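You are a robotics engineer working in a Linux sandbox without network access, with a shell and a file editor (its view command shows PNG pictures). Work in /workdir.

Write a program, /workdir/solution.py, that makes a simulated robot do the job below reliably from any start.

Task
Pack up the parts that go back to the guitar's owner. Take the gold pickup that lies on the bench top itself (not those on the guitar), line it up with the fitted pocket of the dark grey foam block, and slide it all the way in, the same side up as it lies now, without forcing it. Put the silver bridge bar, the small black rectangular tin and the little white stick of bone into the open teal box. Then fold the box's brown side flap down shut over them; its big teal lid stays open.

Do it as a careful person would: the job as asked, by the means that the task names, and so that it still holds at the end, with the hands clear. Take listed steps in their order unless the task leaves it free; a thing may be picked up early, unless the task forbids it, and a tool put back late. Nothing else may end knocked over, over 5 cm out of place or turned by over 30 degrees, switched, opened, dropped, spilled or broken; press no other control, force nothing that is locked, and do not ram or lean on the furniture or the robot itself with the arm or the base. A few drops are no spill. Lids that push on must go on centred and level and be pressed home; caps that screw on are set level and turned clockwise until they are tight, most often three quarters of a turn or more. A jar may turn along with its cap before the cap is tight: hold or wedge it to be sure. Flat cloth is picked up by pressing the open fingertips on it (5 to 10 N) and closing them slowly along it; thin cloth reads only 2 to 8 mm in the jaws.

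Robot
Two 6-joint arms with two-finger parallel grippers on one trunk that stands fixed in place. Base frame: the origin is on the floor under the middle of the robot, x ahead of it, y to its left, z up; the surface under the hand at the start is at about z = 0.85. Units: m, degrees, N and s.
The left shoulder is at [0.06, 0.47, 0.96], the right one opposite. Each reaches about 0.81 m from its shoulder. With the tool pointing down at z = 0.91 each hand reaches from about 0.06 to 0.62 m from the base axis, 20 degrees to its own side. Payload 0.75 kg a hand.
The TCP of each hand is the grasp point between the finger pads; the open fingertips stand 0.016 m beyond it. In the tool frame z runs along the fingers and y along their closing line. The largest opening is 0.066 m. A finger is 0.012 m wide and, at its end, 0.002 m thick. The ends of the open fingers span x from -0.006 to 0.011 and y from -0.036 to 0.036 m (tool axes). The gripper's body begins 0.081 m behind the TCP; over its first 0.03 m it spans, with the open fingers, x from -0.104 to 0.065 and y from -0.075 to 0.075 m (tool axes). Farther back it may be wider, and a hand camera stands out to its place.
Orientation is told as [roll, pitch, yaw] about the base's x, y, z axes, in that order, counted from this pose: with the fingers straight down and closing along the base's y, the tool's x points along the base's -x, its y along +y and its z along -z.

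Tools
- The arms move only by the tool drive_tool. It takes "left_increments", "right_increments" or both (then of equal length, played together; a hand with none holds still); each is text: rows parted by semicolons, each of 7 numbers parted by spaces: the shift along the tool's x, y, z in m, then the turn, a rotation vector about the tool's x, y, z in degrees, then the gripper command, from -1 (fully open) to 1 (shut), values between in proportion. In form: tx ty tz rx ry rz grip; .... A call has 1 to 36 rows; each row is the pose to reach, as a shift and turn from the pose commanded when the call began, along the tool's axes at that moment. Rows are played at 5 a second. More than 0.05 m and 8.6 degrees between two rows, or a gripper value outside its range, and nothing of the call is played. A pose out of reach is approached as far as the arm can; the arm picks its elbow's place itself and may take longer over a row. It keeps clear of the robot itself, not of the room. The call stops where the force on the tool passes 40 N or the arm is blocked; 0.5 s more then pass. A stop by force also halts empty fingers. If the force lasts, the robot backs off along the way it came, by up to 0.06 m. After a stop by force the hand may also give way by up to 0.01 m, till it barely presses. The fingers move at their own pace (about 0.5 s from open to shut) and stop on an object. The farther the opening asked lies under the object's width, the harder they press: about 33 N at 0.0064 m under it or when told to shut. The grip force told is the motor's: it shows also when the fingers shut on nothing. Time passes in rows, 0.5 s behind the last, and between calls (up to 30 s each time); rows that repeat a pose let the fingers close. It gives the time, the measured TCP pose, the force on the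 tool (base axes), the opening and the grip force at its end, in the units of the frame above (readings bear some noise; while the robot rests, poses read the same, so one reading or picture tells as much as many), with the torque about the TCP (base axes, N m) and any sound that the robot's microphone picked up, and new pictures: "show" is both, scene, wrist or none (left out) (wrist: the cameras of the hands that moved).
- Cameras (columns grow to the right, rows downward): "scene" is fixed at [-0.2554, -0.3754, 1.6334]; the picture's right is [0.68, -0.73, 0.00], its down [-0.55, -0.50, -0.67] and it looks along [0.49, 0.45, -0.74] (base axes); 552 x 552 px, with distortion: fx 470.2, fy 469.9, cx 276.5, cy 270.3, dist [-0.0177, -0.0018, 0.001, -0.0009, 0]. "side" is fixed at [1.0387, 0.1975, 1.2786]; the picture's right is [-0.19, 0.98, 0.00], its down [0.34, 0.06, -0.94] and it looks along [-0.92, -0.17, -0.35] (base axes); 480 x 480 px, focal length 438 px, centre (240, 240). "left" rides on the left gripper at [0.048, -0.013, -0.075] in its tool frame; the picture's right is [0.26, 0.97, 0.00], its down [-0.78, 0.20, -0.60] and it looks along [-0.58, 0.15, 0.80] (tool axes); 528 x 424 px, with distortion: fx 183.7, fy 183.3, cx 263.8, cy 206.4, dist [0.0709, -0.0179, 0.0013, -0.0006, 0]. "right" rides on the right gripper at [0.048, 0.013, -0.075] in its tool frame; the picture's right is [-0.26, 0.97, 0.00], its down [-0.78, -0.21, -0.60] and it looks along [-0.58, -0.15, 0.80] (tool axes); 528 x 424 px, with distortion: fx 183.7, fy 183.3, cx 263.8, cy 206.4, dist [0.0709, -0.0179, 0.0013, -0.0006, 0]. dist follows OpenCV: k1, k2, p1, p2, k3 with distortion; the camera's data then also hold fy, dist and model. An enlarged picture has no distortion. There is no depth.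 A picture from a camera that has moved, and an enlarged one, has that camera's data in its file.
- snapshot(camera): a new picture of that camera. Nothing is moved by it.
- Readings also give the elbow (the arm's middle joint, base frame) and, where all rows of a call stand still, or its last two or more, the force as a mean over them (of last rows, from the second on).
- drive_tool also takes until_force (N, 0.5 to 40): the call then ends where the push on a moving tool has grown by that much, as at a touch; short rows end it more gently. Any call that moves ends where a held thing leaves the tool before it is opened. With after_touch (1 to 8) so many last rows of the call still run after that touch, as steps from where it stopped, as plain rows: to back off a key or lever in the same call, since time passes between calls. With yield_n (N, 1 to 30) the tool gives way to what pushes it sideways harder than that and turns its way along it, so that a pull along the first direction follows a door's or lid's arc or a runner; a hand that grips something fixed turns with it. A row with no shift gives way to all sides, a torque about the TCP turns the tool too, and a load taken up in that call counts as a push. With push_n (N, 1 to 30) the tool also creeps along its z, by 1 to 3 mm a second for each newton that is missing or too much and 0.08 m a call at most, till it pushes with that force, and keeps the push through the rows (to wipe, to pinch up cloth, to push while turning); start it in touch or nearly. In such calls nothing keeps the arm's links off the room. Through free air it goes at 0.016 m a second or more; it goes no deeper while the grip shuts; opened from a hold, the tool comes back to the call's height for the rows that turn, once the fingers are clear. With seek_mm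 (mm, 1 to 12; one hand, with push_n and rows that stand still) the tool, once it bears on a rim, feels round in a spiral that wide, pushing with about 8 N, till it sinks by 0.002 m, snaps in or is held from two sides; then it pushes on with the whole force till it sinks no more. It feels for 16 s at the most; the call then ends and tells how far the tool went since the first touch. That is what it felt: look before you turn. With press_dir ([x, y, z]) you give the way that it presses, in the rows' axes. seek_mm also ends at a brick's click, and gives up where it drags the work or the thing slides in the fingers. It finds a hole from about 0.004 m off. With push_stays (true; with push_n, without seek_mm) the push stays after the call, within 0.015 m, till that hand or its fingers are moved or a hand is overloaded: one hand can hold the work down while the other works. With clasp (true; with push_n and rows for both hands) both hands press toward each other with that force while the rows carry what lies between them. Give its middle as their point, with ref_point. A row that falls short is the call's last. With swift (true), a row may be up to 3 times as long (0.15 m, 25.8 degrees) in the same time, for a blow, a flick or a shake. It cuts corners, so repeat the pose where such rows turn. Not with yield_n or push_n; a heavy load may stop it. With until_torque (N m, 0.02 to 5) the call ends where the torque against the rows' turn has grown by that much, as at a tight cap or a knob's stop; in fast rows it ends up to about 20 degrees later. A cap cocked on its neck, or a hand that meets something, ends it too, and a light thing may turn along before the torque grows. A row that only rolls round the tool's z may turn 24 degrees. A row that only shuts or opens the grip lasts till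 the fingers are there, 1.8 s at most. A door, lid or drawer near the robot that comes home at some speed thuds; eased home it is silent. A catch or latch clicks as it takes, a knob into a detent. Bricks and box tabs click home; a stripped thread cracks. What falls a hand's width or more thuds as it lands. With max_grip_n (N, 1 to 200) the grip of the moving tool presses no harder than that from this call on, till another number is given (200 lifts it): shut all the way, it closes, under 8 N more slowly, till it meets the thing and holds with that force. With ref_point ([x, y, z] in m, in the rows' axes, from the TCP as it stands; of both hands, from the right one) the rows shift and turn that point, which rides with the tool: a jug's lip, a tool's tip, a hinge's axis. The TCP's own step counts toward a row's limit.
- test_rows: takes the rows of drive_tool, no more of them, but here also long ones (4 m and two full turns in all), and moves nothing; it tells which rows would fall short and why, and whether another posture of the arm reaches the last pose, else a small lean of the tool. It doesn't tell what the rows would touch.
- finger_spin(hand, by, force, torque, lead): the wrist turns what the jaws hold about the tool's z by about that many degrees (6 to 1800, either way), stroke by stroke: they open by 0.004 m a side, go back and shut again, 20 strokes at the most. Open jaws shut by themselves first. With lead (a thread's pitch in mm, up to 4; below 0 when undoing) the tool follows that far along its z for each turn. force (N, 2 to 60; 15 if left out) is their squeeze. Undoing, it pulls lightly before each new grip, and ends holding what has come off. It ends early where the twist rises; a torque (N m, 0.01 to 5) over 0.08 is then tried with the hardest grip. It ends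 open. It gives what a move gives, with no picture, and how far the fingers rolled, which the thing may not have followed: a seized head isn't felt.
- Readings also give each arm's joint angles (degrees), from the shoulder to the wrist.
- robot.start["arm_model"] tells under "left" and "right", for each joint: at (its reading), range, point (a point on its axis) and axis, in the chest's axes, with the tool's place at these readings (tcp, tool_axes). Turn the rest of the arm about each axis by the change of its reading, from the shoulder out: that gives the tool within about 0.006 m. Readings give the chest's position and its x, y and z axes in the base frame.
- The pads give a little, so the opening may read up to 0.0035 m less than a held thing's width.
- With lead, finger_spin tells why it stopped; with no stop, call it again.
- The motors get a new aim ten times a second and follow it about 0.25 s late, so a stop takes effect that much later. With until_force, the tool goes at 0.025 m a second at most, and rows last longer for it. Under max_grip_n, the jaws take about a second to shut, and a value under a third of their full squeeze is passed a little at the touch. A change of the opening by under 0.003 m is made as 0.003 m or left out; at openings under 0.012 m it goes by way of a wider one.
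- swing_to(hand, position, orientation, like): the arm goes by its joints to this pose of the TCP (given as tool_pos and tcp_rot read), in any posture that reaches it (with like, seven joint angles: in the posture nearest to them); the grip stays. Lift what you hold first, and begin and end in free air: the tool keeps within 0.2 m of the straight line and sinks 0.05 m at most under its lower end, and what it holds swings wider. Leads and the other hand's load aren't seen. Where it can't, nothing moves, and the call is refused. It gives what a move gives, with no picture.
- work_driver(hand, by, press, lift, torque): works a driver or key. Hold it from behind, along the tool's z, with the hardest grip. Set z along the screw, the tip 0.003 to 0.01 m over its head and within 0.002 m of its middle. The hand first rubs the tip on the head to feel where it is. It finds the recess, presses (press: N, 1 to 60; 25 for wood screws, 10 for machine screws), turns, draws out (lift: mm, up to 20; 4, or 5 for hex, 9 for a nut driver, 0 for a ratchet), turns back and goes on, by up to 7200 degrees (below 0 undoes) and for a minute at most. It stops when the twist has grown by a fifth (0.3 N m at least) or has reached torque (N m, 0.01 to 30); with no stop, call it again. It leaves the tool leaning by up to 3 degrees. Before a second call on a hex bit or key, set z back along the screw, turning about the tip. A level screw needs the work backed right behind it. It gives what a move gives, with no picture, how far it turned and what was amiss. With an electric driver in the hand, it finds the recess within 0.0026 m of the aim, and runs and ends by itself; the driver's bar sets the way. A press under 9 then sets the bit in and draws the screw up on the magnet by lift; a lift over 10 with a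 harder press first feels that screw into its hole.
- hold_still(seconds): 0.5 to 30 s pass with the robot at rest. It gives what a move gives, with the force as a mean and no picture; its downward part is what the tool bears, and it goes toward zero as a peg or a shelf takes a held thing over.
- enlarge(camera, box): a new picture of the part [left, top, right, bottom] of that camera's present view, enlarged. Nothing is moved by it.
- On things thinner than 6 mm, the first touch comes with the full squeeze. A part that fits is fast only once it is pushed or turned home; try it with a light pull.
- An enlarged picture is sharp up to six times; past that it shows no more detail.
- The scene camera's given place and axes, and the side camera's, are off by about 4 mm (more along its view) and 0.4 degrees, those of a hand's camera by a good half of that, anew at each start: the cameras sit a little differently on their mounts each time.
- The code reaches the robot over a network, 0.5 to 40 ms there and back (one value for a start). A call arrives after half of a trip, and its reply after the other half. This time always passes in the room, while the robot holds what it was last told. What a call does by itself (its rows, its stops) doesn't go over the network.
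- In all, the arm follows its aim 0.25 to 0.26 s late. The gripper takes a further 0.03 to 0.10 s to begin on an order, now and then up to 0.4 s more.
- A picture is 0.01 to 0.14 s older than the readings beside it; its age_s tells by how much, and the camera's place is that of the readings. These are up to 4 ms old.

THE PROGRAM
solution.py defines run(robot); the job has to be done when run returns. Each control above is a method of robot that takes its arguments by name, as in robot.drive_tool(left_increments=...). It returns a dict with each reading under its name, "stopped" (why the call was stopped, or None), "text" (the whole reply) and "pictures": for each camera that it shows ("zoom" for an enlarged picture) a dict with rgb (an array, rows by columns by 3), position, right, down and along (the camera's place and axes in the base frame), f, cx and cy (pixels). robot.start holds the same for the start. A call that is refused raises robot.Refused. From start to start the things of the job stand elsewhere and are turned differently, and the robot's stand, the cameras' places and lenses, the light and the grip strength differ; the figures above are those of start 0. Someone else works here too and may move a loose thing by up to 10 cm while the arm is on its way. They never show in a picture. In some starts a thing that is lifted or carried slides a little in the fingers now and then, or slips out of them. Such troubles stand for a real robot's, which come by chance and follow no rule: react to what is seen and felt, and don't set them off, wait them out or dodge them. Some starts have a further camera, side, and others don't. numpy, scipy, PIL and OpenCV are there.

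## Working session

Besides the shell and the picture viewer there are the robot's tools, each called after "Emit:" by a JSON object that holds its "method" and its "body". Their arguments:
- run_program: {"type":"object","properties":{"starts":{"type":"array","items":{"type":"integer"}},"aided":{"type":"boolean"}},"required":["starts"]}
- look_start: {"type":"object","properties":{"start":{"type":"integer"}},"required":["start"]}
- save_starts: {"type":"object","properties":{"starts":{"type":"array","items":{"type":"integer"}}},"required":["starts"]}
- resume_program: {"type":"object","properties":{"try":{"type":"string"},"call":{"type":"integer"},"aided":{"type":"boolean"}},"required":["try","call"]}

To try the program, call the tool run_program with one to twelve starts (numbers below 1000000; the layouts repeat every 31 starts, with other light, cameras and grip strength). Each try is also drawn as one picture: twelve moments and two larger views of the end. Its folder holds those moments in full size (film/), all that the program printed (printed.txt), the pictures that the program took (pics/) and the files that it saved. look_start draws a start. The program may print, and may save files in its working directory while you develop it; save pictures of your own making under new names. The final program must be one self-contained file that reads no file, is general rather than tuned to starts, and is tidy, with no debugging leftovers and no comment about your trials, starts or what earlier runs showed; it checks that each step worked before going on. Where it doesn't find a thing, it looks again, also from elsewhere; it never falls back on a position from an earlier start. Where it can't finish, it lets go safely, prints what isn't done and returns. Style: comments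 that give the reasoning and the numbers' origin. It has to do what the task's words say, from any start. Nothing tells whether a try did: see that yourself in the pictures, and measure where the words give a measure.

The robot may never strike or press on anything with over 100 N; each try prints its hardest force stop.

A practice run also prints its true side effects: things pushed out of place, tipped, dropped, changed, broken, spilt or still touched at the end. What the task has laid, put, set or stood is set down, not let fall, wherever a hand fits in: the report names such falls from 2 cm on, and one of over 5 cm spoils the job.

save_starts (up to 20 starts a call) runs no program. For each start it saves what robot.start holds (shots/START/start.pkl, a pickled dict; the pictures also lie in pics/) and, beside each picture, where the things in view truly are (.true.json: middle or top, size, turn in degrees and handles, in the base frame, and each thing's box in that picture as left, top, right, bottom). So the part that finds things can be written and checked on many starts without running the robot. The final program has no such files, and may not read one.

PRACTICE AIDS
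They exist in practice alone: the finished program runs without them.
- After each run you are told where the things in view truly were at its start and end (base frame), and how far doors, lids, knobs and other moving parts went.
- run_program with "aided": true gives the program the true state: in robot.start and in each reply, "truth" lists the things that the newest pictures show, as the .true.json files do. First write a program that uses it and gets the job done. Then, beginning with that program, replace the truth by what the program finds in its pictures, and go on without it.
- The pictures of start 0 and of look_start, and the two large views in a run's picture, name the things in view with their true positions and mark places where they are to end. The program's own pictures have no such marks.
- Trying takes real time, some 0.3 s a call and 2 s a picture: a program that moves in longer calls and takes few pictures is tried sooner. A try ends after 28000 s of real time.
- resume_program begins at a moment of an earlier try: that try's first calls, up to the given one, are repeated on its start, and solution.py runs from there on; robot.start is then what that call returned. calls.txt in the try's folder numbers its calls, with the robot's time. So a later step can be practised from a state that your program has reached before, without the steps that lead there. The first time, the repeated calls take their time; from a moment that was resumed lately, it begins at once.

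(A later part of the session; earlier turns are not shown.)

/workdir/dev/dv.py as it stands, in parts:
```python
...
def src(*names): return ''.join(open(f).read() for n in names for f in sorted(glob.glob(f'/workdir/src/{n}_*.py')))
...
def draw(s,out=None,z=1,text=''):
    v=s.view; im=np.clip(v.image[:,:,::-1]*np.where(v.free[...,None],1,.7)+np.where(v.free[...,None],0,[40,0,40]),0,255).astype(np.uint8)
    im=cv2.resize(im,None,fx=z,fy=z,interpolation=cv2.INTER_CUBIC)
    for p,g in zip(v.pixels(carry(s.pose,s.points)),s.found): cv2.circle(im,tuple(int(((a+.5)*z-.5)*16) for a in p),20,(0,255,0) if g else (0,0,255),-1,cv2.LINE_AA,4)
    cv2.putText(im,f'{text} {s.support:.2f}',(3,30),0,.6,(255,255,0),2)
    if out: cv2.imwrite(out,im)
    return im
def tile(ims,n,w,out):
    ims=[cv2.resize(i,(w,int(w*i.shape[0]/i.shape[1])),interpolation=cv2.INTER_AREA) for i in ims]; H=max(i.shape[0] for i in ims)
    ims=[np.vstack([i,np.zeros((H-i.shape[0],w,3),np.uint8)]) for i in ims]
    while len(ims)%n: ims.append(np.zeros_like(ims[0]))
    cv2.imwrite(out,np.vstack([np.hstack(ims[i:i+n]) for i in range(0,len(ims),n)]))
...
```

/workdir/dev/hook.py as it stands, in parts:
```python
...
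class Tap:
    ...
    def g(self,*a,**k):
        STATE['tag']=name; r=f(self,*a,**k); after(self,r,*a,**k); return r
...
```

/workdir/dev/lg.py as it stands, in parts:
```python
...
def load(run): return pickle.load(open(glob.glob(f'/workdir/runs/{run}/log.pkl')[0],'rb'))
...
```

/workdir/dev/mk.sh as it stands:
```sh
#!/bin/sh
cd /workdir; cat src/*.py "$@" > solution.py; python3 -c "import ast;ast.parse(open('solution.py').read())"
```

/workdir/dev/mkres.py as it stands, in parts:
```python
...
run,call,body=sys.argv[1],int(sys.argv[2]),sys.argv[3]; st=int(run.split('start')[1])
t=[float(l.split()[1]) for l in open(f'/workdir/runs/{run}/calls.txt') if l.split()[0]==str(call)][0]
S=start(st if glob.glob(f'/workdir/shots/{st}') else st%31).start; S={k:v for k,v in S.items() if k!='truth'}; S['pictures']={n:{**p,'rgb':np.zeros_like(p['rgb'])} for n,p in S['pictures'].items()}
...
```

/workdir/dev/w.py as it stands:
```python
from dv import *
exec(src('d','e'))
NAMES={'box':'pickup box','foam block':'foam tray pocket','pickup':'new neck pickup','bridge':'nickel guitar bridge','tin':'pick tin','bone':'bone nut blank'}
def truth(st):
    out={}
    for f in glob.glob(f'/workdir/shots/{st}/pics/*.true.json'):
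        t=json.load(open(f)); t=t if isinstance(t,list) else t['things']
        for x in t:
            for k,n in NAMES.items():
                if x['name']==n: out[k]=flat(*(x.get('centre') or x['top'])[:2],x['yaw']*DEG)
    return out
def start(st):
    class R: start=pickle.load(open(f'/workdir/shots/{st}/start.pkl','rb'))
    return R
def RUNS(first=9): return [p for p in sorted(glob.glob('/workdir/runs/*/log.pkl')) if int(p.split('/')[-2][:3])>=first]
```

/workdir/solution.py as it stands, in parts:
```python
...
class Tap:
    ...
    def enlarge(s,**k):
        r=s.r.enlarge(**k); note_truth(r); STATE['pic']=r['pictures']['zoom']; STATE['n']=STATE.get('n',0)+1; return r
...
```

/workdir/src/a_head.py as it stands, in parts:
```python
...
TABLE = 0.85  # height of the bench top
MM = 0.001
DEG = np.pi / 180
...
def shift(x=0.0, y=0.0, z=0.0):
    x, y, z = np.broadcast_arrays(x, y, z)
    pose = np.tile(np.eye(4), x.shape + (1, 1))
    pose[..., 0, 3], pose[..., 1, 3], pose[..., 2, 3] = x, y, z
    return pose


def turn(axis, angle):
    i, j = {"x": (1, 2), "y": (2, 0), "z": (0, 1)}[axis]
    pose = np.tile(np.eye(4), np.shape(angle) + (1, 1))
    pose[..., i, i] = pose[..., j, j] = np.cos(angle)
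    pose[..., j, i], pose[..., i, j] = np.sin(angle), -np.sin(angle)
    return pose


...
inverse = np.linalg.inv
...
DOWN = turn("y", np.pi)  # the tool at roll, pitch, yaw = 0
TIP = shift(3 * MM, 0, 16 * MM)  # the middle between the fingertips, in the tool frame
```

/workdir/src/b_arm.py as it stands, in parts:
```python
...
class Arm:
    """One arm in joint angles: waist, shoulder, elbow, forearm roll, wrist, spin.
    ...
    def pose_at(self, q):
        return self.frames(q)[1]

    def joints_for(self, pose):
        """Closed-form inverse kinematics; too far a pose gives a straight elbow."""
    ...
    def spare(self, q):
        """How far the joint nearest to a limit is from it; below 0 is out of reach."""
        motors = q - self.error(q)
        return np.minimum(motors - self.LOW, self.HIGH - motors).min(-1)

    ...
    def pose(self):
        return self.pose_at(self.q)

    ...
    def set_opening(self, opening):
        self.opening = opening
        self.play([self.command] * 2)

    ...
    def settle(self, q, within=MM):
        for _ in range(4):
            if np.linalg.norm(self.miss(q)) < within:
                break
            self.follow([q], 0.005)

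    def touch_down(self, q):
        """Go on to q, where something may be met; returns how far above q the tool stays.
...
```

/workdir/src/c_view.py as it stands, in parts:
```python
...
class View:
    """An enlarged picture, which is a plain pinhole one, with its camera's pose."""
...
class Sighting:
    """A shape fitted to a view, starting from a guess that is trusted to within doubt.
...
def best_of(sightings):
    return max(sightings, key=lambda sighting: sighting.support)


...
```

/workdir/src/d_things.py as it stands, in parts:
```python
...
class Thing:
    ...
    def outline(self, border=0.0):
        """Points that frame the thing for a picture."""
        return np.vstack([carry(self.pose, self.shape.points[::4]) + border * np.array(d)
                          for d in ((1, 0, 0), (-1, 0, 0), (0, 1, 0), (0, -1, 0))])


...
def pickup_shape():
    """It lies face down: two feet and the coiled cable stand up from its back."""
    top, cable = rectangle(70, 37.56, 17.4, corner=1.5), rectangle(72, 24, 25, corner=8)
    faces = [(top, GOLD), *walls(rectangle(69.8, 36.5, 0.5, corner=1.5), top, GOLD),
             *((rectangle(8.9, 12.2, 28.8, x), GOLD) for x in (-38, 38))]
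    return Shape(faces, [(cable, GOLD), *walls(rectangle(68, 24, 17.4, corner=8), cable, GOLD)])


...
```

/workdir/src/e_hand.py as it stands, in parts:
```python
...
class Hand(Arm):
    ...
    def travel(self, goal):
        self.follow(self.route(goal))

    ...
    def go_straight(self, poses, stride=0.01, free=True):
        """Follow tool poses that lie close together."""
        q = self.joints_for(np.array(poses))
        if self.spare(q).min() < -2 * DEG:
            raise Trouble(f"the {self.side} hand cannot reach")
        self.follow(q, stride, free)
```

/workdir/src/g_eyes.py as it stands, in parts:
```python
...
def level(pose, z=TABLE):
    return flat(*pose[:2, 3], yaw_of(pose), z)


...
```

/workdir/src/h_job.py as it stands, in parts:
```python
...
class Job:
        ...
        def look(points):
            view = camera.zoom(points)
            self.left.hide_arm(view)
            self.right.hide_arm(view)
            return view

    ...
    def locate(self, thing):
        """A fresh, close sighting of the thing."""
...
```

View /workdir/tmp/b.png

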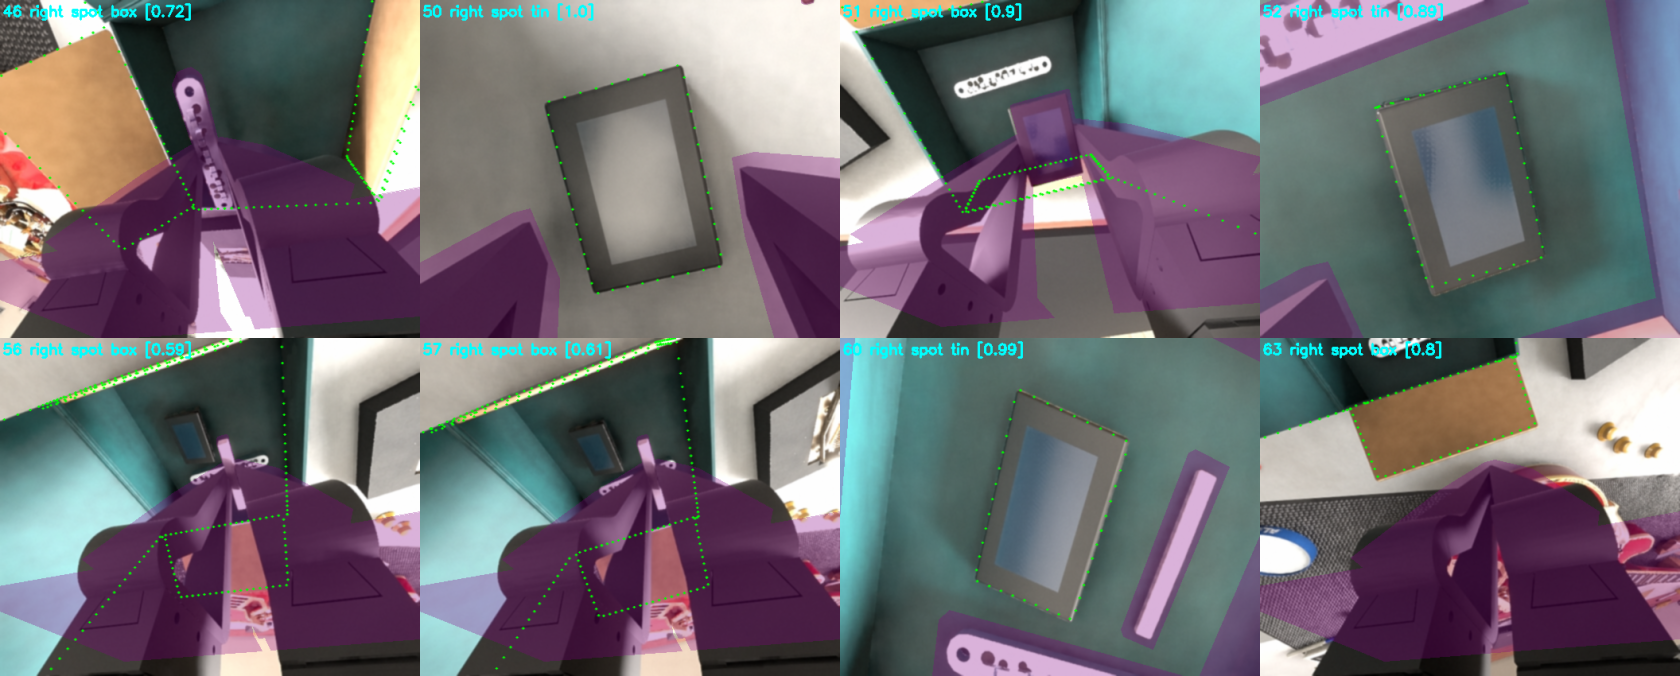

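View /workdir/tmp/a.png

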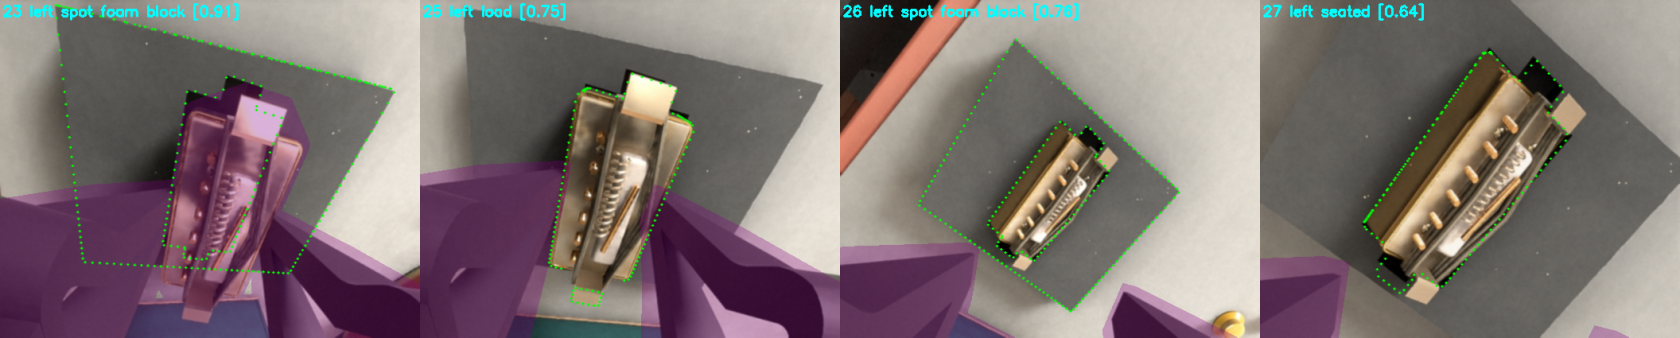

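```bash
cd /workdir && cat > dev/probe.py <<'E'
def run(robot):
    s=robot.start
    for side in('left','right'):
        r=robot.enlarge(camera=side,box=[130,100,400,320])
        for x in r['truth']:
            if x['name'] in('new neck pickup','pick tin','pick tin lid','foam tray pocket'): print(side,{k:v for k,v in x.items() if k not in('box','size')})
    print({k:v for k,v in s.items() if 'width' in k or 'force' in k or 'pos' in k})
E
cp dev/probe.py solution.py; python3 - <<'E'
import pickle,numpy as np
np.set_printoptions(suppress=True,precision=1,linewidth=200)
exec(open('/workdir/src/a_head.py').read()+open('/workdir/src/b_arm.py').read())
import sys; sys.path.insert(0,'/workdir/dev')
from w import *
a=Arm(start(10),'left')
for m in pickle.load(open('/workdir/runs/022_start103/moves.pkl','rb')):
    if 88<m['t']<97: print(m['t'],(a.pose_at(m['motors'])@TIP)[:3,3]/MM,'cmd-motors',(a.pose_at(m['commands'][-1])@TIP-a.pose_at(m['motors'])@TIP)[:3,3]/MM,m['F'],m['slack'])
E
```

```text
88.5 [322.9 116.8 882.9] cmd-motors [-2.6  0.3 -4.8] [-1.8, 4.9, 0.7] [-1.  1.  1. -1.  1. -1.]
90.9 [318.  117.4 879.7] cmd-motors [ 1.1  1.  -4.2] [-10.2, 12.7, -1.1] [ 1.  1. -1. -1.  1.  1.]
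92.2 [318.3 117.  877.4] cmd-motors [-0.1  3.7 -8.7] [-1.2, 1.0, 6.1] [ 1.   1.   1.  -0.5 -1.   1. ]
93.5 [317.8 118.3 875. ] cmd-motors [ 0.9  5.8 -9.4] [-6.4, 6.0, 4.2] [ 1.  1.  1.  1.  1. -1.]
94.7 [318.2 120.  872.1] cmd-motors [ 0.4  4.2 -6.6] [-3.2, 2.8, 3.1] [ 1.  1.  1.  1.  1. -1.]
96.7 [319.6 118.1 922.4] cmd-motors [ 2.  -1.9 14.4] [-0.2, 1.1, -9.3] [ 0.6 -1.  -1.   0.8  1.  -0.8]
```

Emit:
{"method": "resume_program", "body": {"try": "022_start103", "call": 60, "aided": true}}

```text
start 103: the program ran to its end; ended at 95 s after 2 calls; force stops 0; side effects: foam tray is still touched; picture: runs/023_start103/film.png
truly, at the start (base frame, m): new neck pickup middle [0.374, 0.277, 0.865], turned 127.0 degrees; foam tray pocket top [0.319, 0.113, 0.854], turned -80.0 degrees; nickel guitar bridge middle [0.293, -0.261, 0.857], turned -87.0 degrees; pickup box top [0.371, -0.062, 0.853], turned 109.0 degrees; pick tin middle [0.366, -0.301, 0.854], turned 26.0 degrees; bone nut blank middle [0.465, -0.331, 0.854], turned 100.0 degrees; box flap middle [0.398, -0.14, 0.932], turned to 126.0 degrees (shut 0.0, open 170.0); box lid middle [0.274, -0.095, 0.974], turned to 118.2 degrees (shut 0.0, open 175.0); foam tray middle [0.322, 0.115, 0.862], turned -80.0 degrees; pick tin lid middle [0.366, -0.302, 0.86], turned to -0.0 degrees (shut 0.0, open 120.0); pickup box middle [0.371, -0.062, 0.878], turned 109.0 degrees; guitar pick middle [0.496, -0.25, 0.851], turned -80.0 degrees; guitar pick middle [0.496, -0.321, 0.851], turned 40.0 degrees; gold control knob middle [0.502, -0.065, 0.857], turned -90.0 degrees; gold control knob middle [0.498, 0.172, 0.857], turned -90.0 degrees; alcohol pad dish middle [0.615, -0.29, 0.858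], turned -90.0 degrees
truly, at the end (base frame, m): new neck pickup middle [0.319, 0.115, 0.876], turned 102.0 degrees; foam tray pocket top [0.317, 0.114, 0.853], turned -79.0 degrees; nickel guitar bridge middle [0.293, -0.261, 0.857], turned -87.0 degrees; pickup box top [0.371, -0.062, 0.853], turned 109.0 degrees; pick tin middle [0.366, -0.301, 0.854], turned 26.0 degrees; bone nut blank middle [0.465, -0.331, 0.854], turned 100.0 degrees; box flap middle [0.398, -0.14, 0.932], turned to 126.0 degrees (shut 0.0, open 170.0); foam tray middle [0.321, 0.116, 0.861], turned -79.0 degrees; pickup box middle [0.371, -0.062, 0.878], turned 109.0 degrees; gold control knob middle [0.498, 0.172, 0.857], turned -90.0 degrees; gold control knob middle [0.52, 0.21, 0.857], turned -90.0 degrees; box lid middle [0.274, -0.095, 0.974], turned to 118.2 degrees (shut 0.0, open 175.0); gold control knob middle [0.502, -0.065, 0.857], turned -90.0 degrees; gold control knob middle [0.535, 0.28, 0.857], turned -90.0 degrees; pick tin lid middle [0.366, -0.302, 0.86], turned to -0.0 degrees (shut 0.0, open 120.0); tone link middle [0.647, 0.148, 0.905]
truly, parts that move: box flap turns from 0 (shut) to 170 (open) degrees: 126 at the start, 126 to 126 on the way, 126 at the end; box lid turns from 0 (shut) to 175 (open) degrees: 118.2 at the start, 118.2 to 118.2 on the way, 118.2 at the end; pick tin lid turns from 0 (shut) to 120 (open) degrees: -0 at the start, -0 to -0 on the way, -0 at the end; neck tone pot shaft turns from 0 (shut) to 300 (open) degrees: 95 at the start, 95 to 95 on the way, 95 at the end
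left {'name': 'new neck pickup', 'centre': [0.319, 0.115, 0.876], 'yaw': 102.0, 'tilt': 32, 'foot_top_z': [0.854, 0.898]}
left {'name': 'foam tray pocket', 'top': [0.317, 0.114, 0.853], 'yaw': -79.0}
left {'name': 'pick tin', 'centre': [0.366, -0.301, 0.854], 'yaw': 26.0, 'tilt': 0, 'foot_top_z': [0.85, 0.859]}
left {'name': 'pick tin lid', 'centre': [0.366, -0.302, 0.86], 'handles': [[0.373, -0.315, 0.86]], 'moves': 'turns', 'axis': [-0.9, -0.44, 0.0], 'pivot': [0.359, -0.288, 0.86], 'now': -0.0, 'shut_open': [0.0, 120.0]}
right {'name': 'new neck pickup', 'centre': [0.319, 0.115, 0.876], 'yaw': 102.0, 'tilt': 32, 'foot_top_z': [0.854, 0.898]}
right {'name': 'foam tray pocket', 'top': [0.317, 0.114, 0.853], 'yaw': -79.0}
right {'name': 'pick tin', 'centre': [0.366, -0.301, 0.854], 'yaw': 26.0, 'tilt': 0, 'foot_top_z': [0.85, 0.859]}
right {'name': 'pick tin lid', 'centre': [0.366, -0.302, 0.86], 'handles': [[0.373, -0.315, 0.86]], 'moves': 'turns', 'axis': [-0.9, -0.44, 0.0], 'pivot': [0.359, -0.288, 0.86], 'now': -0.0, 'shut_open': [0.0, 120.0]}
{'left_tool_pos': [0.3193, 0.1161, 0.8877], 'left_contact_force': [-3.0, 1.8, 3.1], 'left_mean force': [-3.89, 3.54, 3.26], 'left_width': 0.0454, 'left_grasp_force': 0.1, 'right_tool_pos': [0.2475, -0.4931, 1.0999], 'right_contact_force': [0.5, 0.3, 0.0], 'right_mean force': [0.89, -0.05, -0.11], 'right_width': 0.066, 'right_grasp_force': 0.1, 'chest position': [0.0, -0.0002, 0.96]}
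```

Emit:
{"method": "resume_program", "body": {"try": "022_start105", "call": 136, "aided": true}}

```text
start 105: the program ran to its end; ended at 246 s after 2 calls; force stops 0; side effects: pick tin is still touched; pick tin lid is still touched; picture: runs/024_start105/film.png
truly, at the start (base frame, m): new neck pickup middle [0.266, 0.209, 0.865], turned 17.0 degrees; foam tray pocket top [0.362, 0.076, 0.854], turned 25.0 degrees; nickel guitar bridge middle [0.273, -0.31, 0.857], turned -113.0 degrees; pickup box top [0.374, -0.117, 0.853], turned -166.0 degrees; pick tin middle [0.403, -0.288, 0.854], turned -137.0 degrees; bone nut blank middle [0.451, -0.456, 0.854], turned 148.0 degrees; box flap middle [0.454, -0.097, 0.932], turned to 126.0 degrees (shut 0.0, open 170.0); foam tray middle [0.36, 0.079, 0.862], turned 25.0 degrees; box lid middle [0.398, -0.217, 0.974], turned to 118.2 degrees (shut 0.0, open 175.0); pickup box middle [0.374, -0.117, 0.878], turned -166.0 degrees; gold control knob middle [0.498, 0.122, 0.857], turned -90.0 degrees; pick tin lid middle [0.403, -0.288, 0.86], turned to -0.0 degrees (shut 0.0, open 120.0); gold control knob middle [0.502, -0.115, 0.857], turned -90.0 degrees; gold control knob middle [0.52, 0.16, 0.857], turned -90.0 degrees; guitar pick middle [0.496, -0.371, 0.851], turned 40.0 degrees; guitar pick middle [0.496, -0.3, 0.851], turned -80.0 degrees
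truly, at the end (base frame, m): new neck pickup middle [0.363, 0.08, 0.869], turned 25.0 degrees; foam tray pocket top [0.363, 0.079, 0.854], turned 25.0 degrees; nickel guitar bridge middle [0.403, -0.107, 0.86], turned 107.0 degrees; pickup box top [0.374, -0.117, 0.853], turned -166.0 degrees; pick tin middle [0.402, -0.288, 0.854], turned -137.0 degrees; bone nut blank middle [0.451, -0.456, 0.854], turned 148.0 degrees; box flap middle [0.454, -0.097, 0.932], turned to 126.0 degrees (shut 0.0, open 170.0); pick tin lid middle [0.402, -0.287, 0.86], turned to -0.0 degrees (shut 0.0, open 120.0); guitar pick middle [0.496, -0.3, 0.851], turned -80.0 degrees; guitar pick middle [0.496, -0.371, 0.851], turned 40.0 degrees; box lid middle [0.398, -0.217, 0.974], turned to 118.2 degrees (shut 0.0, open 175.0); pickup box middle [0.374, -0.117, 0.878], turned -166.0 degrees; gold control knob middle [0.502, -0.115, 0.857], turned -90.0 degrees; alcohol pad dish middle [0.615, -0.34, 0.858], turned -90.0 degrees; guitar pick middle [0.592, -0.43, 0.853], turned 110.0 degrees; soldering block middle [0.52, -0.535, 0.859], turned -90.0 degrees
truly, parts that move: box flap turns from 0 (shut) to 170 (open) degrees: 126 at the start, 126 to 126 on the way, 126 at the end; box lid turns from 0 (shut) to 175 (open) degrees: 118.2 at the start, 118.2 to 118.2 on the way, 118.2 at the end; pick tin lid turns from 0 (shut) to 120 (open) degrees: -0 at the start, -0 to -0 on the way, -0 at the end; neck tone pot shaft turns from 0 (shut) to 300 (open) degrees: 95 at the start, 95 to 95 on the way, 95 at the end; vibrato arm turns from 0 (shut) to 130 (open) degrees: 0 at the start, 0 to 0 on the way, 0 at the end
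left {'name': 'new neck pickup', 'centre': [0.363, 0.08, 0.869], 'yaw': 25.0, 'tilt': 0, 'foot_top_z': [0.854, 0.884]}
left {'name': 'foam tray pocket', 'top': [0.363, 0.079, 0.854], 'yaw': 25.0}
left {'name': 'pick tin', 'centre': [0.402, -0.288, 0.854], 'yaw': -137.0, 'tilt': 0, 'foot_top_z': [0.85, 0.859]}
left {'name': 'pick tin lid', 'centre': [0.402, -0.287, 0.86], 'handles': [[0.391, -0.276, 0.86]], 'moves': 'turns', 'axis': [0.73, 0.69, 0.0], 'pivot': [0.413, -0.298, 0.86], 'now': -0.0, 'shut_open': [0.0, 120.0]}
right {'name': 'new neck pickup', 'centre': [0.363, 0.08, 0.869], 'yaw': 25.0, 'tilt': 0, 'foot_top_z': [0.854, 0.884]}
right {'name': 'foam tray pocket', 'top': [0.363, 0.079, 0.854], 'yaw': 25.0}
right {'name': 'pick tin', 'centre': [0.402, -0.288, 0.854], 'yaw': -137.0, 'tilt': 0, 'foot_top_z': [0.85, 0.859]}
right {'name': 'pick tin lid', 'centre': [0.402, -0.287, 0.86], 'handles': [[0.391, -0.276, 0.86]], 'moves': 'turns', 'axis': [0.73, 0.69, 0.0], 'pivot': [0.413, -0.298, 0.86], 'now': -0.0, 'shut_open': [0.0, 120.0]}
{'left_tool_pos': [0.2493, 0.4843, 1.1032], 'left_contact_force': [1.1, -0.2, 0.1], 'left_mean force': [0.12, -0.14, -0.17], 'left_width': 0.0656, 'left_grasp_force': 0.0, 'right_tool_pos': [0.3975, -0.2965, 0.8653], 'right_contact_force': [-1.5, 0.8, 14.5], 'right_mean force': [-0.53, 1.28, 13.7], 'right_width': 0.0306, 'right_grasp_force': 20.7, 'chest position': [-0.0002, 0.0002, 0.96]}
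```

```bash
cd /workdir && python3 - <<'E'
s=open('/workdir/dev/mkres.py').read()
s=s.replace("t=[float(","if body[0]=='@': body=open(body[1:]).read().replace('\\n','\\n        ')\nt=[float(",1)
open('/workdir/dev/mkres.py','w').write(s)
E
cat > tmp/body.py <<'E'
h=job.hand=left; h.opening=0
def show(tag):
    r=tap.enlarge(camera='left',box=[130,100,400,320]); T={x['name']:x for x in r['truth']}; p=T['new neck pickup']
    print(tag,p['centre'],p['tilt'],p['foot_top_z'][0],T['foam tray pocket']['top'],'tip',(h.pose@TIP)[:3,3]/MM,'w',h.width,STATE['last']['left_contact_force'])
h.look(foam.outline())
show('start')
for w in (40,43,46):
    h.set_opening(w*MM); show(w)
E
python3 dev/mkres.py 022_start103 59 @tmp/body.py && dev/mk.sh dev/hook.py dev/res.py; sed -i "s/(' '\*70+'\\\\\\\\n')\*30/''/" dev/mkres.py; grep -n finally dev/mkres.py
```

```text
27:    finally: dump(); print('')
```

Emit:
{"method": "resume_program", "body": {"try": "022_start103", "call": 59, "aided": true}}

```text
start 103: the program ran to its end; ended at 97 s after 8 calls; force stops 0; side effects: foam tray is still touched; picture: runs/025_start103/film.png
truly, at the start (base frame, m): new neck pickup middle [0.374, 0.277, 0.865], turned 127.0 degrees; foam tray pocket top [0.319, 0.113, 0.854], turned -80.0 degrees; nickel guitar bridge middle [0.293, -0.261, 0.857], turned -87.0 degrees; pickup box top [0.371, -0.062, 0.853], turned 109.0 degrees; pick tin middle [0.366, -0.301, 0.854], turned 26.0 degrees; bone nut blank middle [0.465, -0.331, 0.854], turned 100.0 degrees; box flap middle [0.398, -0.14, 0.932], turned to 126.0 degrees (shut 0.0, open 170.0); box lid middle [0.274, -0.095, 0.974], turned to 118.2 degrees (shut 0.0, open 175.0); foam tray middle [0.322,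 0.115, 0.862], turned -80.0 degrees; pick tin lid middle [0.366, -0.302, 0.86], turned to -0.0 degrees (shut 0.0, open 120.0); pickup box middle [0.371, -0.062, 0.878], turned 109.0 degrees; guitar pick middle [0.496, -0.25, 0.851], turned -80.0 degrees; guitar pick middle [0.496, -0.321, 0.851], turned 40.0 degrees; gold control knob middle [0.502, -0.065, 0.857], turned -90.0 degrees; gold control knob middle [0.498, 0.172, 0.857], turned -90.0 degrees; alcohol pad dish middle [0.615, -0.29, 0.858], turned -90.0 degrees
truly, at the end (base frame, m): new neck pickup middle [0.319, 0.115, 0.876], turned 102.0 degrees; foam tray pocket top [0.317, 0.114, 0.853], turned -79.0 degrees; nickel guitar bridge middle [0.293, -0.261, 0.857], turned -87.0 degrees; pickup box top [0.371, -0.062, 0.853], turned 109.0 degrees; pick tin middle [0.366, -0.301, 0.854], turned 26.0 degrees; bone nut blank middle [0.465, -0.331, 0.854], turned 100.0 degrees; box flap middle [0.398, -0.14, 0.932], turned to 126.0 degrees (shut 0.0, open 170.0); foam tray middle [0.321, 0.116, 0.861], turned -79.0 degrees; pickup box middle [0.371, -0.062, 0.878], turned 109.0 degrees; gold control knob middle [0.498, 0.172, 0.857], turned -90.0 degrees; gold control knob middle [0.52, 0.21, 0.857], turned -90.0 degrees; box lid middle [0.274, -0.095, 0.974], turned to 118.2 degrees (shut 0.0, open 175.0); gold control knob middle [0.502, -0.065, 0.857], turned -90.0 degrees; gold control knob middle [0.535, 0.28, 0.857], turned -90.0 degrees; pick tin lid middle [0.366, -0.302, 0.86], turned to -0.0 degrees (shut 0.0, open 120.0); tone link middle [0.647, 0.148, 0.905]
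truly, parts that move: box flap turns from 0 (shut) to 170 (open) degrees: 126 at the start, 126 to 126 on the way, 126 at the end; box lid turns from 0 (shut) to 175 (open) degrees: 118.2 at the start, 118.2 to 118.2 on the way, 118.2 at the end; pick tin lid turns from 0 (shut) to 120 (open) degrees: -0 at the start, -0 to -0 on the way, -0 at the end; neck tone pot shaft turns from 0 (shut) to 300 (open) degrees: 95 at the start, 95 to 95 on the way, 95 at the end
.853] tip [315.2 112.9 872.7] w 0.0403 [-2.4, 2.3, 3.3]
43 [0.319, 0.115, 0.876] 31 0.854 [0.317, 0.114, 0.852] tip [315.1 113.1 872.4] w 0.0432 [-0.3, -3.3, 6.4]
46 [0.319, 0.115, 0.876] 31 0.854 [0.317, 0.114, 0.853] tip [315.3 113.4 872.2] w 0.0463 [-1.9, -0.2, 4.4]
END {'pu': ([0.854, 0.898], 31), 'box flap': 126.0, 'box lid': 118.2, 'pick tin lid': -0.0} t 96.5
```

```bash
cd /workdir && grep -v '^ *$' $(ls -d runs/* | tail -1)/printed.txt | cut -c1-170
```

```text
start [0.315, 0.114, 0.884] 1 0.869 [0.317, 0.114, 0.852] tip [315.1 111.  876. ] w 0.0365 [-6.2, 6.8, 4.7]
   truth moved pickup [4. 1.] yaw 1 [0.854, 0.898] 32
40 [0.319, 0.115, 0.876] 32 0.854 [0.317, 0.114, 0.853] tip [315.2 112.9 872.7] w 0.0403 [-2.4, 2.3, 3.3]
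43 [0.319, 0.115, 0.876] 31 0.854 [0.317, 0.114, 0.852] tip [315.1 113.1 872.4] w 0.0432 [-0.3, -3.3, 6.4]
46 [0.319, 0.115, 0.876] 31 0.854 [0.317, 0.114, 0.853] tip [315.3 113.4 872.2] w 0.0463 [-1.9, -0.2, 4.4]
END {'pu': ([0.854, 0.898], 31), 'box flap': 126.0, 'box lid': 118.2, 'pick tin lid': -0.0} t 96.5
```

```bash
cd /workdir && cat > tmp/body.py <<'E'
h=job.hand=left
def show(tag):
    r=tap.enlarge(camera='left',box=[130,100,400,320]); T={x['name']:x for x in r['truth']}; p=T['new neck pickup']
    print(tag,p['centre'],p['tilt'],p['yaw'],p['foot_top_z'][0],T['foam tray pocket']['top'],'w',h.width,STATE['last']['left_contact_force'])
pickup.pose=None
job.locate(foam); F=foam.pose; show('start')
for x,z in ((0,26),(-20,26),(37,26)):
    G=[F@shift(x*MM,0,z*MM)@turn('z',s)@DOWN@inverse(TIP) for s in(0,np.pi)]; g=max(G,key=lambda g:h.spare(h.joints_for(g)))
    h.set_opening(.05); h.travel(h.joints_for(g@shift(z=-.05))); h.go_straight([g@shift(z=-.012)]); h.settle(h.joints_for(g@shift(z=-.012))); h.touch_down(h.joints_for(g))
    h.set_opening(0); show(f'shut at {x}')
    h.go_straight([g@shift(z=-.008)],.003); show('lift8'); h.go_straight([g],.003); h.set_opening(.05); show('back'); h.go_straight([g@shift(z=-.05)])
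E
awk '$2>92 && $2<104' runs/022_start100/calls.txt;  grep -m1 -n "seated" runs/022_start100/printed.txt;  grep -B1 -m1 "seated" runs/022_start100/printed.txt
```

```text
59 96.0 s drive_tool
60 97.2 s drive_tool
61 101.9 s drive_tool
62 101.9 s enlarge
50:  [27] seated True 0.89 h 6.1 ([0.854, 0.884], 0)
  [26] t91 l spot foam block 0.87 d[-2.5  3.4  1.2] err [ 4.1 12.4  2.6] yaw 0.7
  [27] seated True 0.89 h 6.1 ([0.854, 0.884], 0)
```

```bash
cd /workdir && awk '$2>88 && $2<93' runs/022_start100/calls.txt; python3 dev/mkres.py 022_start100 58 @tmp/body.py && dev/mk.sh dev/hook.py dev/res.py && echo ok
```

```text
55 89.6 s drive_tool
56 91.3 s drive_tool
57 91.3 s enlarge
58 91.5 s enlarge
ok
```

Emit:
{"method": "resume_program", "body": {"try": "022_start100", "call": 58, "aided": true}}

```text
start 100: the program ran to its end; ended at 138 s after 43 calls; force stops 0; side effects: none; picture: runs/026_start100/film.png
truly, at the start (base frame, m): new neck pickup middle [0.405, 0.253, 0.865], turned 32.0 degrees; foam tray pocket top [0.41, 0.122, 0.854], turned 156.0 degrees; nickel guitar bridge middle [0.423, -0.329, 0.857], turned 44.0 degrees; pickup box top [0.413, -0.082, 0.853], turned 64.0 degrees; pick tin middle [0.44, -0.212, 0.854], turned -13.0 degrees; bone nut blank middle [0.506, -0.445, 0.854], turned 15.0 degrees; box flap middle [0.377, -0.157, 0.932], turned to 126.0 degrees (shut 0.0, open 170.0); box lid middle [0.321, -0.037, 0.974], turned to 118.2 degrees (shut 0.0, open 175.0); foam tray middle [0.41, 0.118, 0.862], turned 156.0 degrees; pickup box middle [0.413, -0.082, 0.878], turned 64.0 degrees; gold control knob middle [0.548, 0.122, 0.857], turned -90.0 degrees; pick tin lid middle [0.44, -0.213, 0.86], turned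 to -0.0 degrees (shut 0.0, open 120.0); gold control knob middle [0.57, 0.16, 0.857], turned -90.0 degrees; gold control knob middle [0.552, -0.115, 0.857], turned -90.0 degrees; gold control knob middle [0.585, 0.23, 0.857], turned -90.0 degrees; guitar pick middle [0.546, -0.3, 0.851], turned -80.0 degrees
truly, at the end (base frame, m): new neck pickup middle [0.406, 0.125, 0.869], turned 155.0 degrees; foam tray pocket top [0.407, 0.125, 0.854], turned 155.0 degrees; nickel guitar bridge middle [0.423, -0.329, 0.857], turned 44.0 degrees; pickup box top [0.413, -0.082, 0.853], turned 64.0 degrees; pick tin middle [0.44, -0.212, 0.854], turned -13.0 degrees; bone nut blank middle [0.506, -0.445, 0.854], turned 15.0 degrees; box flap middle [0.377, -0.157, 0.932], turned to 126.0 degrees (shut 0.0, open 170.0); foam tray middle [0.406, 0.122, 0.862], turned 155.0 degrees; box lid middle [0.321, -0.037, 0.974], turned to 118.2 degrees (shut 0.0, open 175.0); gold control knob middle [0.548, 0.122, 0.857], turned -90.0 degrees; gold control knob middle [0.57, 0.16, 0.857], turned -90.0 degrees; pickup box middle [0.413, -0.082, 0.878], turned 64.0 degrees; gold control knob middle [0.585, 0.23, 0.857], turned -90.0 degrees; felt oil dauber middle [0.56, 0.38, 0.877], turned -55.0 degrees; gold control knob middle [0.552, -0.115, 0.857], turned -90.0 degrees; tone link middle [0.697, 0.098, 0.905]
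truly, parts that move: box flap turns from 0 (shut) to 170 (open) degrees: 126 at the start, 126 to 126 on the way, 126 at the end; box lid turns from 0 (shut) to 175 (open) degrees: 118.2 at the start, 118.2 to 118.2 on the way, 118.2 at the end; pick tin lid turns from 0 (shut) to 120 (open) degrees: -0 at the start, -0 to -0 on the way, -0 at the end; neck tone pot shaft turns from 0 (shut) to 300 (open) degrees: 95 at the start, 95 to 95 on the way, 95 at the end
  [0] t0 l spot foam block 0.88 d[-0.1 -0.1  2.4] err [ 4.  12.3  2.4] yaw 0.7
start [0.407, 0.125, 0.869] 0 157.0 0.854 [0.408, 0.125, 0.854] w 0.0453 [-0.5, 0.3, -8.9]
  touch miss [ 0.1 -1.   1.2] F [-1.0, 0.8, 5.1]
  grip 17.7
   truth moved foam block [1. 3.] yaw 0 None None
shut at 0 [0.408, 0.127, 0.869] 0 157.0 0.854 [0.409, 0.128, 0.854] w 0.0177 [5.9, -4.7, 6.5]
lift8 [0.408, 0.126, 0.875] 0 157.0 0.86 [0.408, 0.127, 0.854] w 0.0177 [1.3, -1.5, -9.5]
back [0.408, 0.126, 0.869] 0 157.0 0.854 [0.408, 0.127, 0.854] w 0.0499 [14.9, -13.6, -0.2]
  touch miss [-0.1  0.7  0.5] F [3.5, -2.4, 4.6]
  grip 17.7
shut at -20 [0.408, 0.126, 0.869] 0 157.0 0.854 [0.408, 0.127, 0.854] w 0.0177 [-2.6, 4.5, 3.1]
lift8 [0.408, 0.125, 0.876] 2 156.0 0.861 [0.408, 0.125, 0.854] w 0.0154 [-0.7, 0.4, -9.3]
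back [0.407, 0.125, 0.869] 0 156.0 0.854 [0.408, 0.125, 0.854] w 0.0504 [-0.7, 0.8, 3.5]
  touch miss [-0.1 -0.6  1.8] F [2.7, -2.3, 5.8]
  grip 15.4
shut at 37 [0.407, 0.126, 0.869] 0 155.0 0.854 [0.408, 0.125, 0.854] w 0.0154 [0.6, -1.0, 4.3]
lift8 [0.407, 0.125, 0.878] 0 155.0 0.863 [0.407, 0.125, 0.854] w 0.0154 [2.3, -1.0, -8.8]
back [0.406, 0.125, 0.869] 0 155.0 0.854 [0.407, 0.125, 0.854] w 0.0504 [-0.4, 1.2, 3.0]
END {'pu': ([0.854, 0.884], 0), 'box flap': 126.0, 'box lid': 118.2} t 137.8
```

```bash
cd /workdir && grep -v '^ *$' $(ls -d runs/* | tail -1)/printed.txt | cut -c1-170
```

```text
  [0] t0 l spot foam block 0.88 d[-0.1 -0.1  2.4] err [ 4.  12.3  2.4] yaw 0.7
start [0.407, 0.125, 0.869] 0 157.0 0.854 [0.408, 0.125, 0.854] w 0.0453 [-0.5, 0.3, -8.9]
  touch miss [ 0.1 -1.   1.2] F [-1.0, 0.8, 5.1]
  grip 17.7
   truth moved foam block [1. 3.] yaw 0 None None
shut at 0 [0.408, 0.127, 0.869] 0 157.0 0.854 [0.409, 0.128, 0.854] w 0.0177 [5.9, -4.7, 6.5]
lift8 [0.408, 0.126, 0.875] 0 157.0 0.86 [0.408, 0.127, 0.854] w 0.0177 [1.3, -1.5, -9.5]
back [0.408, 0.126, 0.869] 0 157.0 0.854 [0.408, 0.127, 0.854] w 0.0499 [14.9, -13.6, -0.2]
  touch miss [-0.1  0.7  0.5] F [3.5, -2.4, 4.6]
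  grip 17.7
shut at -20 [0.408, 0.126, 0.869] 0 157.0 0.854 [0.408, 0.127, 0.854] w 0.0177 [-2.6, 4.5, 3.1]
lift8 [0.408, 0.125, 0.876] 2 156.0 0.861 [0.408, 0.125, 0.854] w 0.0154 [-0.7, 0.4, -9.3]
back [0.407, 0.125, 0.869] 0 156.0 0.854 [0.408, 0.125, 0.854] w 0.0504 [-0.7, 0.8, 3.5]
  touch miss [-0.1 -0.6  1.8] F [2.7, -2.3, 5.8]
  grip 15.4
shut at 37 [0.407, 0.126, 0.869] 0 155.0 0.854 [0.408, 0.125, 0.854] w 0.0154 [0.6, -1.0, 4.3]
lift8 [0.407, 0.125, 0.878] 0 155.0 0.863 [0.407, 0.125, 0.854] w 0.0154 [2.3, -1.0, -8.8]
back [0.406, 0.125, 0.869] 0 155.0 0.854 [0.407, 0.125, 0.854] w 0.0504 [-0.4, 1.2, 3.0]
END {'pu': ([0.854, 0.884], 0), 'box flap': 126.0, 'box lid': 118.2} t 137.8
```

```bash
cd /workdir && cat > dev/t1.py <<'E'
from w import *
exec(src('f','g'))
def view(r):
    v=View(dict(rgb=cv2.imdecode(r['jpg'],1),f=r['f'],cx=r['cx'],cy=r['cy']),r['pose']); v.free=np.unpackbits(r['free']).reshape(v.free.shape); return v
S=pickup_shape(); ims=[]
d=np.array([10*MM,10*MM,6*MM,10*DEG,10*DEG,8*DEG])
for run in('017_start70','022_start103','017_start81','012_start21'):
    L=pickle.load(open(f'/workdir/runs/{run}/log.pkl','rb'))
    for i,r in enumerate(L):
        if r['tag']=='spot pickup' and r['handled'] and r['fits']:
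            v=view(r); g=level(r['fits'][0][1],r['fits'][0][1][2,3]); 
            fs=[Sighting(v,S,g@shift(z=14*MM)@t@shift(z=-14*MM),d,6*MM) for t in (np.eye(4),turn('x',.6),turn('x',-.6),turn('y',.3),turn('y',-.3))]
            b=best_of(fs); e=lambda f:f'{f.support:.2f}/{np.arccos(f.pose[2,2])/DEG:.0f}/{(f.pose[2,3]-TABLE)/MM:.0f}'
            print(run,i,f'{r["fits"][0][2]:.2f}',[e(f) for f in fs],'BEST',e(b))
            if run[-2:] in('70','03'): ims.append(draw(b))
tile(ims[:8],4,400,'/workdir/tmp/a.png')
E
python3 dev/t1.py; cat > dev/b1.py <<'E'
from w import *
rows=[]
for p in RUNS(13):
    L=pickle.load(open(p,'rb')); ref=None
    for i,r in enumerate(L):
        if r['tag']=='spot box' and r['cam']=='right' and r['fits'] and 'box' in r['truth']:
            e=(r['fits'][0][1]-r['truth']['box'])[:2,3]
            if not r['seen']: ref=e
            elif ref is not None: rows.append((r['fits'][0][2],np.linalg.norm(e-ref)/MM,p.split('/')[-2],i))
        elif r['tag']=='spot box' and not r['fits']: print('none',p,i)
a=np.array([r[:2] for r in rows])
for lo,hi in((.5,.62),(.62,.7),(.7,.8),(.8,1.1)):
    m=(a[:,0]>=lo)&(a[:,0]<hi); print(lo,hi,m.sum(),np.percentile(a[m,1],[50,90,100]))
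print([(round(r[0],2),round(r[1]),*r[2:]) for r in rows if r[1]>6])
E
python3 dev/b1.py
```

```text
017_start70 30 0.68 ['0.65/3/13', '0.82/36/7', '0.55/34/10', '0.68/3/12', '0.62/8/12'] BEST 0.82/36/7
017_start70 35 0.65 ['0.64/2/13', '0.66/40/10', '0.60/33/11', '0.73/2/13', '0.60/12/15'] BEST 0.73/2/13
017_start70 39 0.61 ['0.50/1/22', '0.59/45/27', '0.52/45/29', '0.42/17/23', '0.19/12/22'] BEST 0.59/45/27
017_start70 46 0.79 ['0.77/6/5', '0.71/35/8', '0.62/50/15', '0.78/5/5', '0.59/8/10'] BEST 0.78/5/5
017_start70 49 0.70 ['0.74/1/17', '0.77/40/9', '0.63/36/11', '0.56/18/16', '0.63/13/16'] BEST 0.77/40/9
017_start70 55 0.75 ['0.76/3/9', '0.76/35/9', '0.62/50/16', '0.75/4/10', '0.56/11/10'] BEST 0.76/35/9
017_start70 60 0.72 ['0.69/3/13', '0.78/37/7', '0.63/34/11', '0.70/3/13', '0.61/9/13'] BEST 0.78/37/7
017_start70 64 0.62 ['0.28/12/7', '0.47/33/9', '0.50/36/17', '0.30/15/16', '0.36/19/9'] BEST 0.50/36/17
017_start70 67 0.58 ['0.22/6/13', '0.44/34/10', '0.51/30/14', '0.35/17/16', '0.35/18/9'] BEST 0.51/30/14
022_start103 30 0.67 ['0.67/1/17', '0.90/33/15', '0.44/16/14', '0.56/18/17', '0.66/16/18'] BEST 0.90/33/15
022_start103 36 0.68 ['0.68/1/19', '0.85/33/16', '0.54/19/14', '0.65/2/19', '0.57/14/19'] BEST 0.85/33/16
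022_start103 41 0.66 ['0.63/8/22', '0.44/35/26', '0.48/41/27', '0.41/15/17', '0.57/6/18'] BEST 0.63/8/22
022_start103 46 0.68 ['0.68/12/17', '0.85/34/16', '0.59/35/21', '0.60/10/17', '0.42/19/19'] BEST 0.85/34/16
022_start103 51 0.71 ['0.47/12/20', '0.87/34/15', '0.34/6/17', '0.69/16/17', '0.50/13/20'] BEST 0.87/34/15
022_start103 56 0.89 ['0.31/2/15', '0.89/34/16', '0.24/40/19', '0.32/16/21', '0.36/15/21'] BEST 0.89/34/16
022_start103 61 0.87 ['0.38/12/8', '0.86/33/13', '0.52/31/17', '0.49/25/12', '0.64/21/10'] BEST 0.86/33/13
022_start103 64 0.84 ['0.27/5/15', '0.84/34/16', '0.25/43/18', '0.62/6/21', '0.34/15/20'] BEST 0.84/34/16
022_start103 69 0.86 ['0.30/7/11', '0.85/34/14', '0.26/32/17', '0.49/8/21', '0.37/20/17'] BEST 0.85/34/14
017_start81 22 0.92 ['0.92/1/-0', '0.57/42/-0', '0.61/33/11', '0.92/1/-0', '0.71/10/-0'] BEST 0.92/1/-0
017_start81 23 0.97 ['0.96/1/1', '0.52/32/4', '0.63/35/0', '0.96/1/1', '0.96/1/1'] BEST 0.96/1/1
017_start81 24 0.92 ['0.92/0/2', '0.51/34/-0', '0.64/35/3', '0.92/0/2', '0.92/0/2'] BEST 0.92/0/2
017_start81 28 0.96 ['0.96/0/0', '0.73/33/8', '0.64/41/0', '0.96/0/0', '0.96/0/0'] BEST 0.96/0/0
017_start81 31 0.97 ['0.97/0/0', '0.73/33/8', '0.59/49/1', '0.96/1/0', '0.97/0/0'] BEST 0.97/0/0
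017_start81 34 0.97 ['0.97/0/0', '0.73/33/8', '0.60/45/-0', '0.97/0/0', '0.96/0/0'] BEST 0.97/0/0
017_start81 37 0.97 ['0.97/1/0', '0.73/33/8', '0.61/49/2', '0.97/1/0', '0.97/0/0'] BEST 0.97/1/0
017_start81 40 0.97 ['0.97/0/0', '0.73/33/8', '0.62/48/0', '0.97/0/0', '0.97/0/0'] BEST 0.97/0/0
017_start81 43 0.97 ['0.97/0/-0', '0.74/33/8', '0.63/49/1', '0.96/1/-0', '0.96/0/-0'] BEST 0.97/0/-0
017_start81 46 0.97 ['0.97/1/0', '0.66/33/8', '0.68/51/1', '0.97/1/0', '0.97/1/0'] BEST 0.97/1/0
017_start81 49 0.98 ['0.98/0/0', '0.65/33/8', '0.65/51/1', '0.98/0/0', '0.98/0/0'] BEST 0.98/0/0
012_start21 24 0.93 ['0.92/1/0', '0.58/35/-1', '0.75/37/-1', '0.78/20/6', '0.93/1/0'] BEST 0.93/1/0
012_start21 25 0.89 ['0.89/2/1', '0.54/32/3', '0.67/35/-1', '0.89/2/1', '0.90/1/1'] BEST 0.90/1/1
012_start21 26 0.94 ['0.94/0/1', '0.54/36/-2', '0.62/34/3', '0.94/0/1', '0.94/0/1'] BEST 0.94/0/1
none /workdir/runs/013_start0/log.pkl 51
none /workdir/runs/013_start1/log.pkl 46
none /workdir/runs/013_start14/log.pkl 13
none /workdir/runs/013_start14/log.pkl 14
none /workdir/runs/013_start6/log.pkl 44
none /workdir/runs/014_start16/log.pkl 44
none /workdir/runs/016_start20/log.pkl 4
none /workdir/runs/017_start58/log.pkl 58
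none /workdir/runs/017_start70/log.pkl 109
none /workdir/runs/017_start79/log.pkl 55
none /workdir/runs/017_start88/log.pkl 54
0.5 0.62 8 [ 3.3 16.8 18.6]
0.62 0.7 20 [ 3.6  7.7 13.3]
0.7 0.8 51 [3.  5.9 9.6]
0.8 1.1 62 [ 2.8  6.7 10. ]
[(np.float64(0.7), 7, '014_start16', 45), (np.float64(0.81), 10, '014_start16', 50), (np.float64(0.65), 10, '014_start16', 55), (np.float64(0.8), 10, '014_start16', 61), (np.float64(0.86), 7, '014_start24', 51), (np.float64(0.89), 10, '014_start24', 62), (np.float64(0.84), 8, '014_start28', 48), (np.float64(0.82), 10, '014_start28', 53), (np.float64(0.87), 9, '014_start28', 58), (np.float64(0.79), 7, '015_start27', 73), (np.float64(0.78), 6, '017_start70', 84), (np.float64(0.82), 9, '017_start81', 77), (np.float64(0.66), 13, '022_start104', 54), (np.float64(0.72), 7, '022_start105', 46), (np.float64(0.59), 16, '022_start105', 56), (np.float64(0.61), 19, '022_start105', 57), (np.float64(0.88), 7, '022_start70', 48), (np.float64(0.72), 6, '022_start70', 53)]
```

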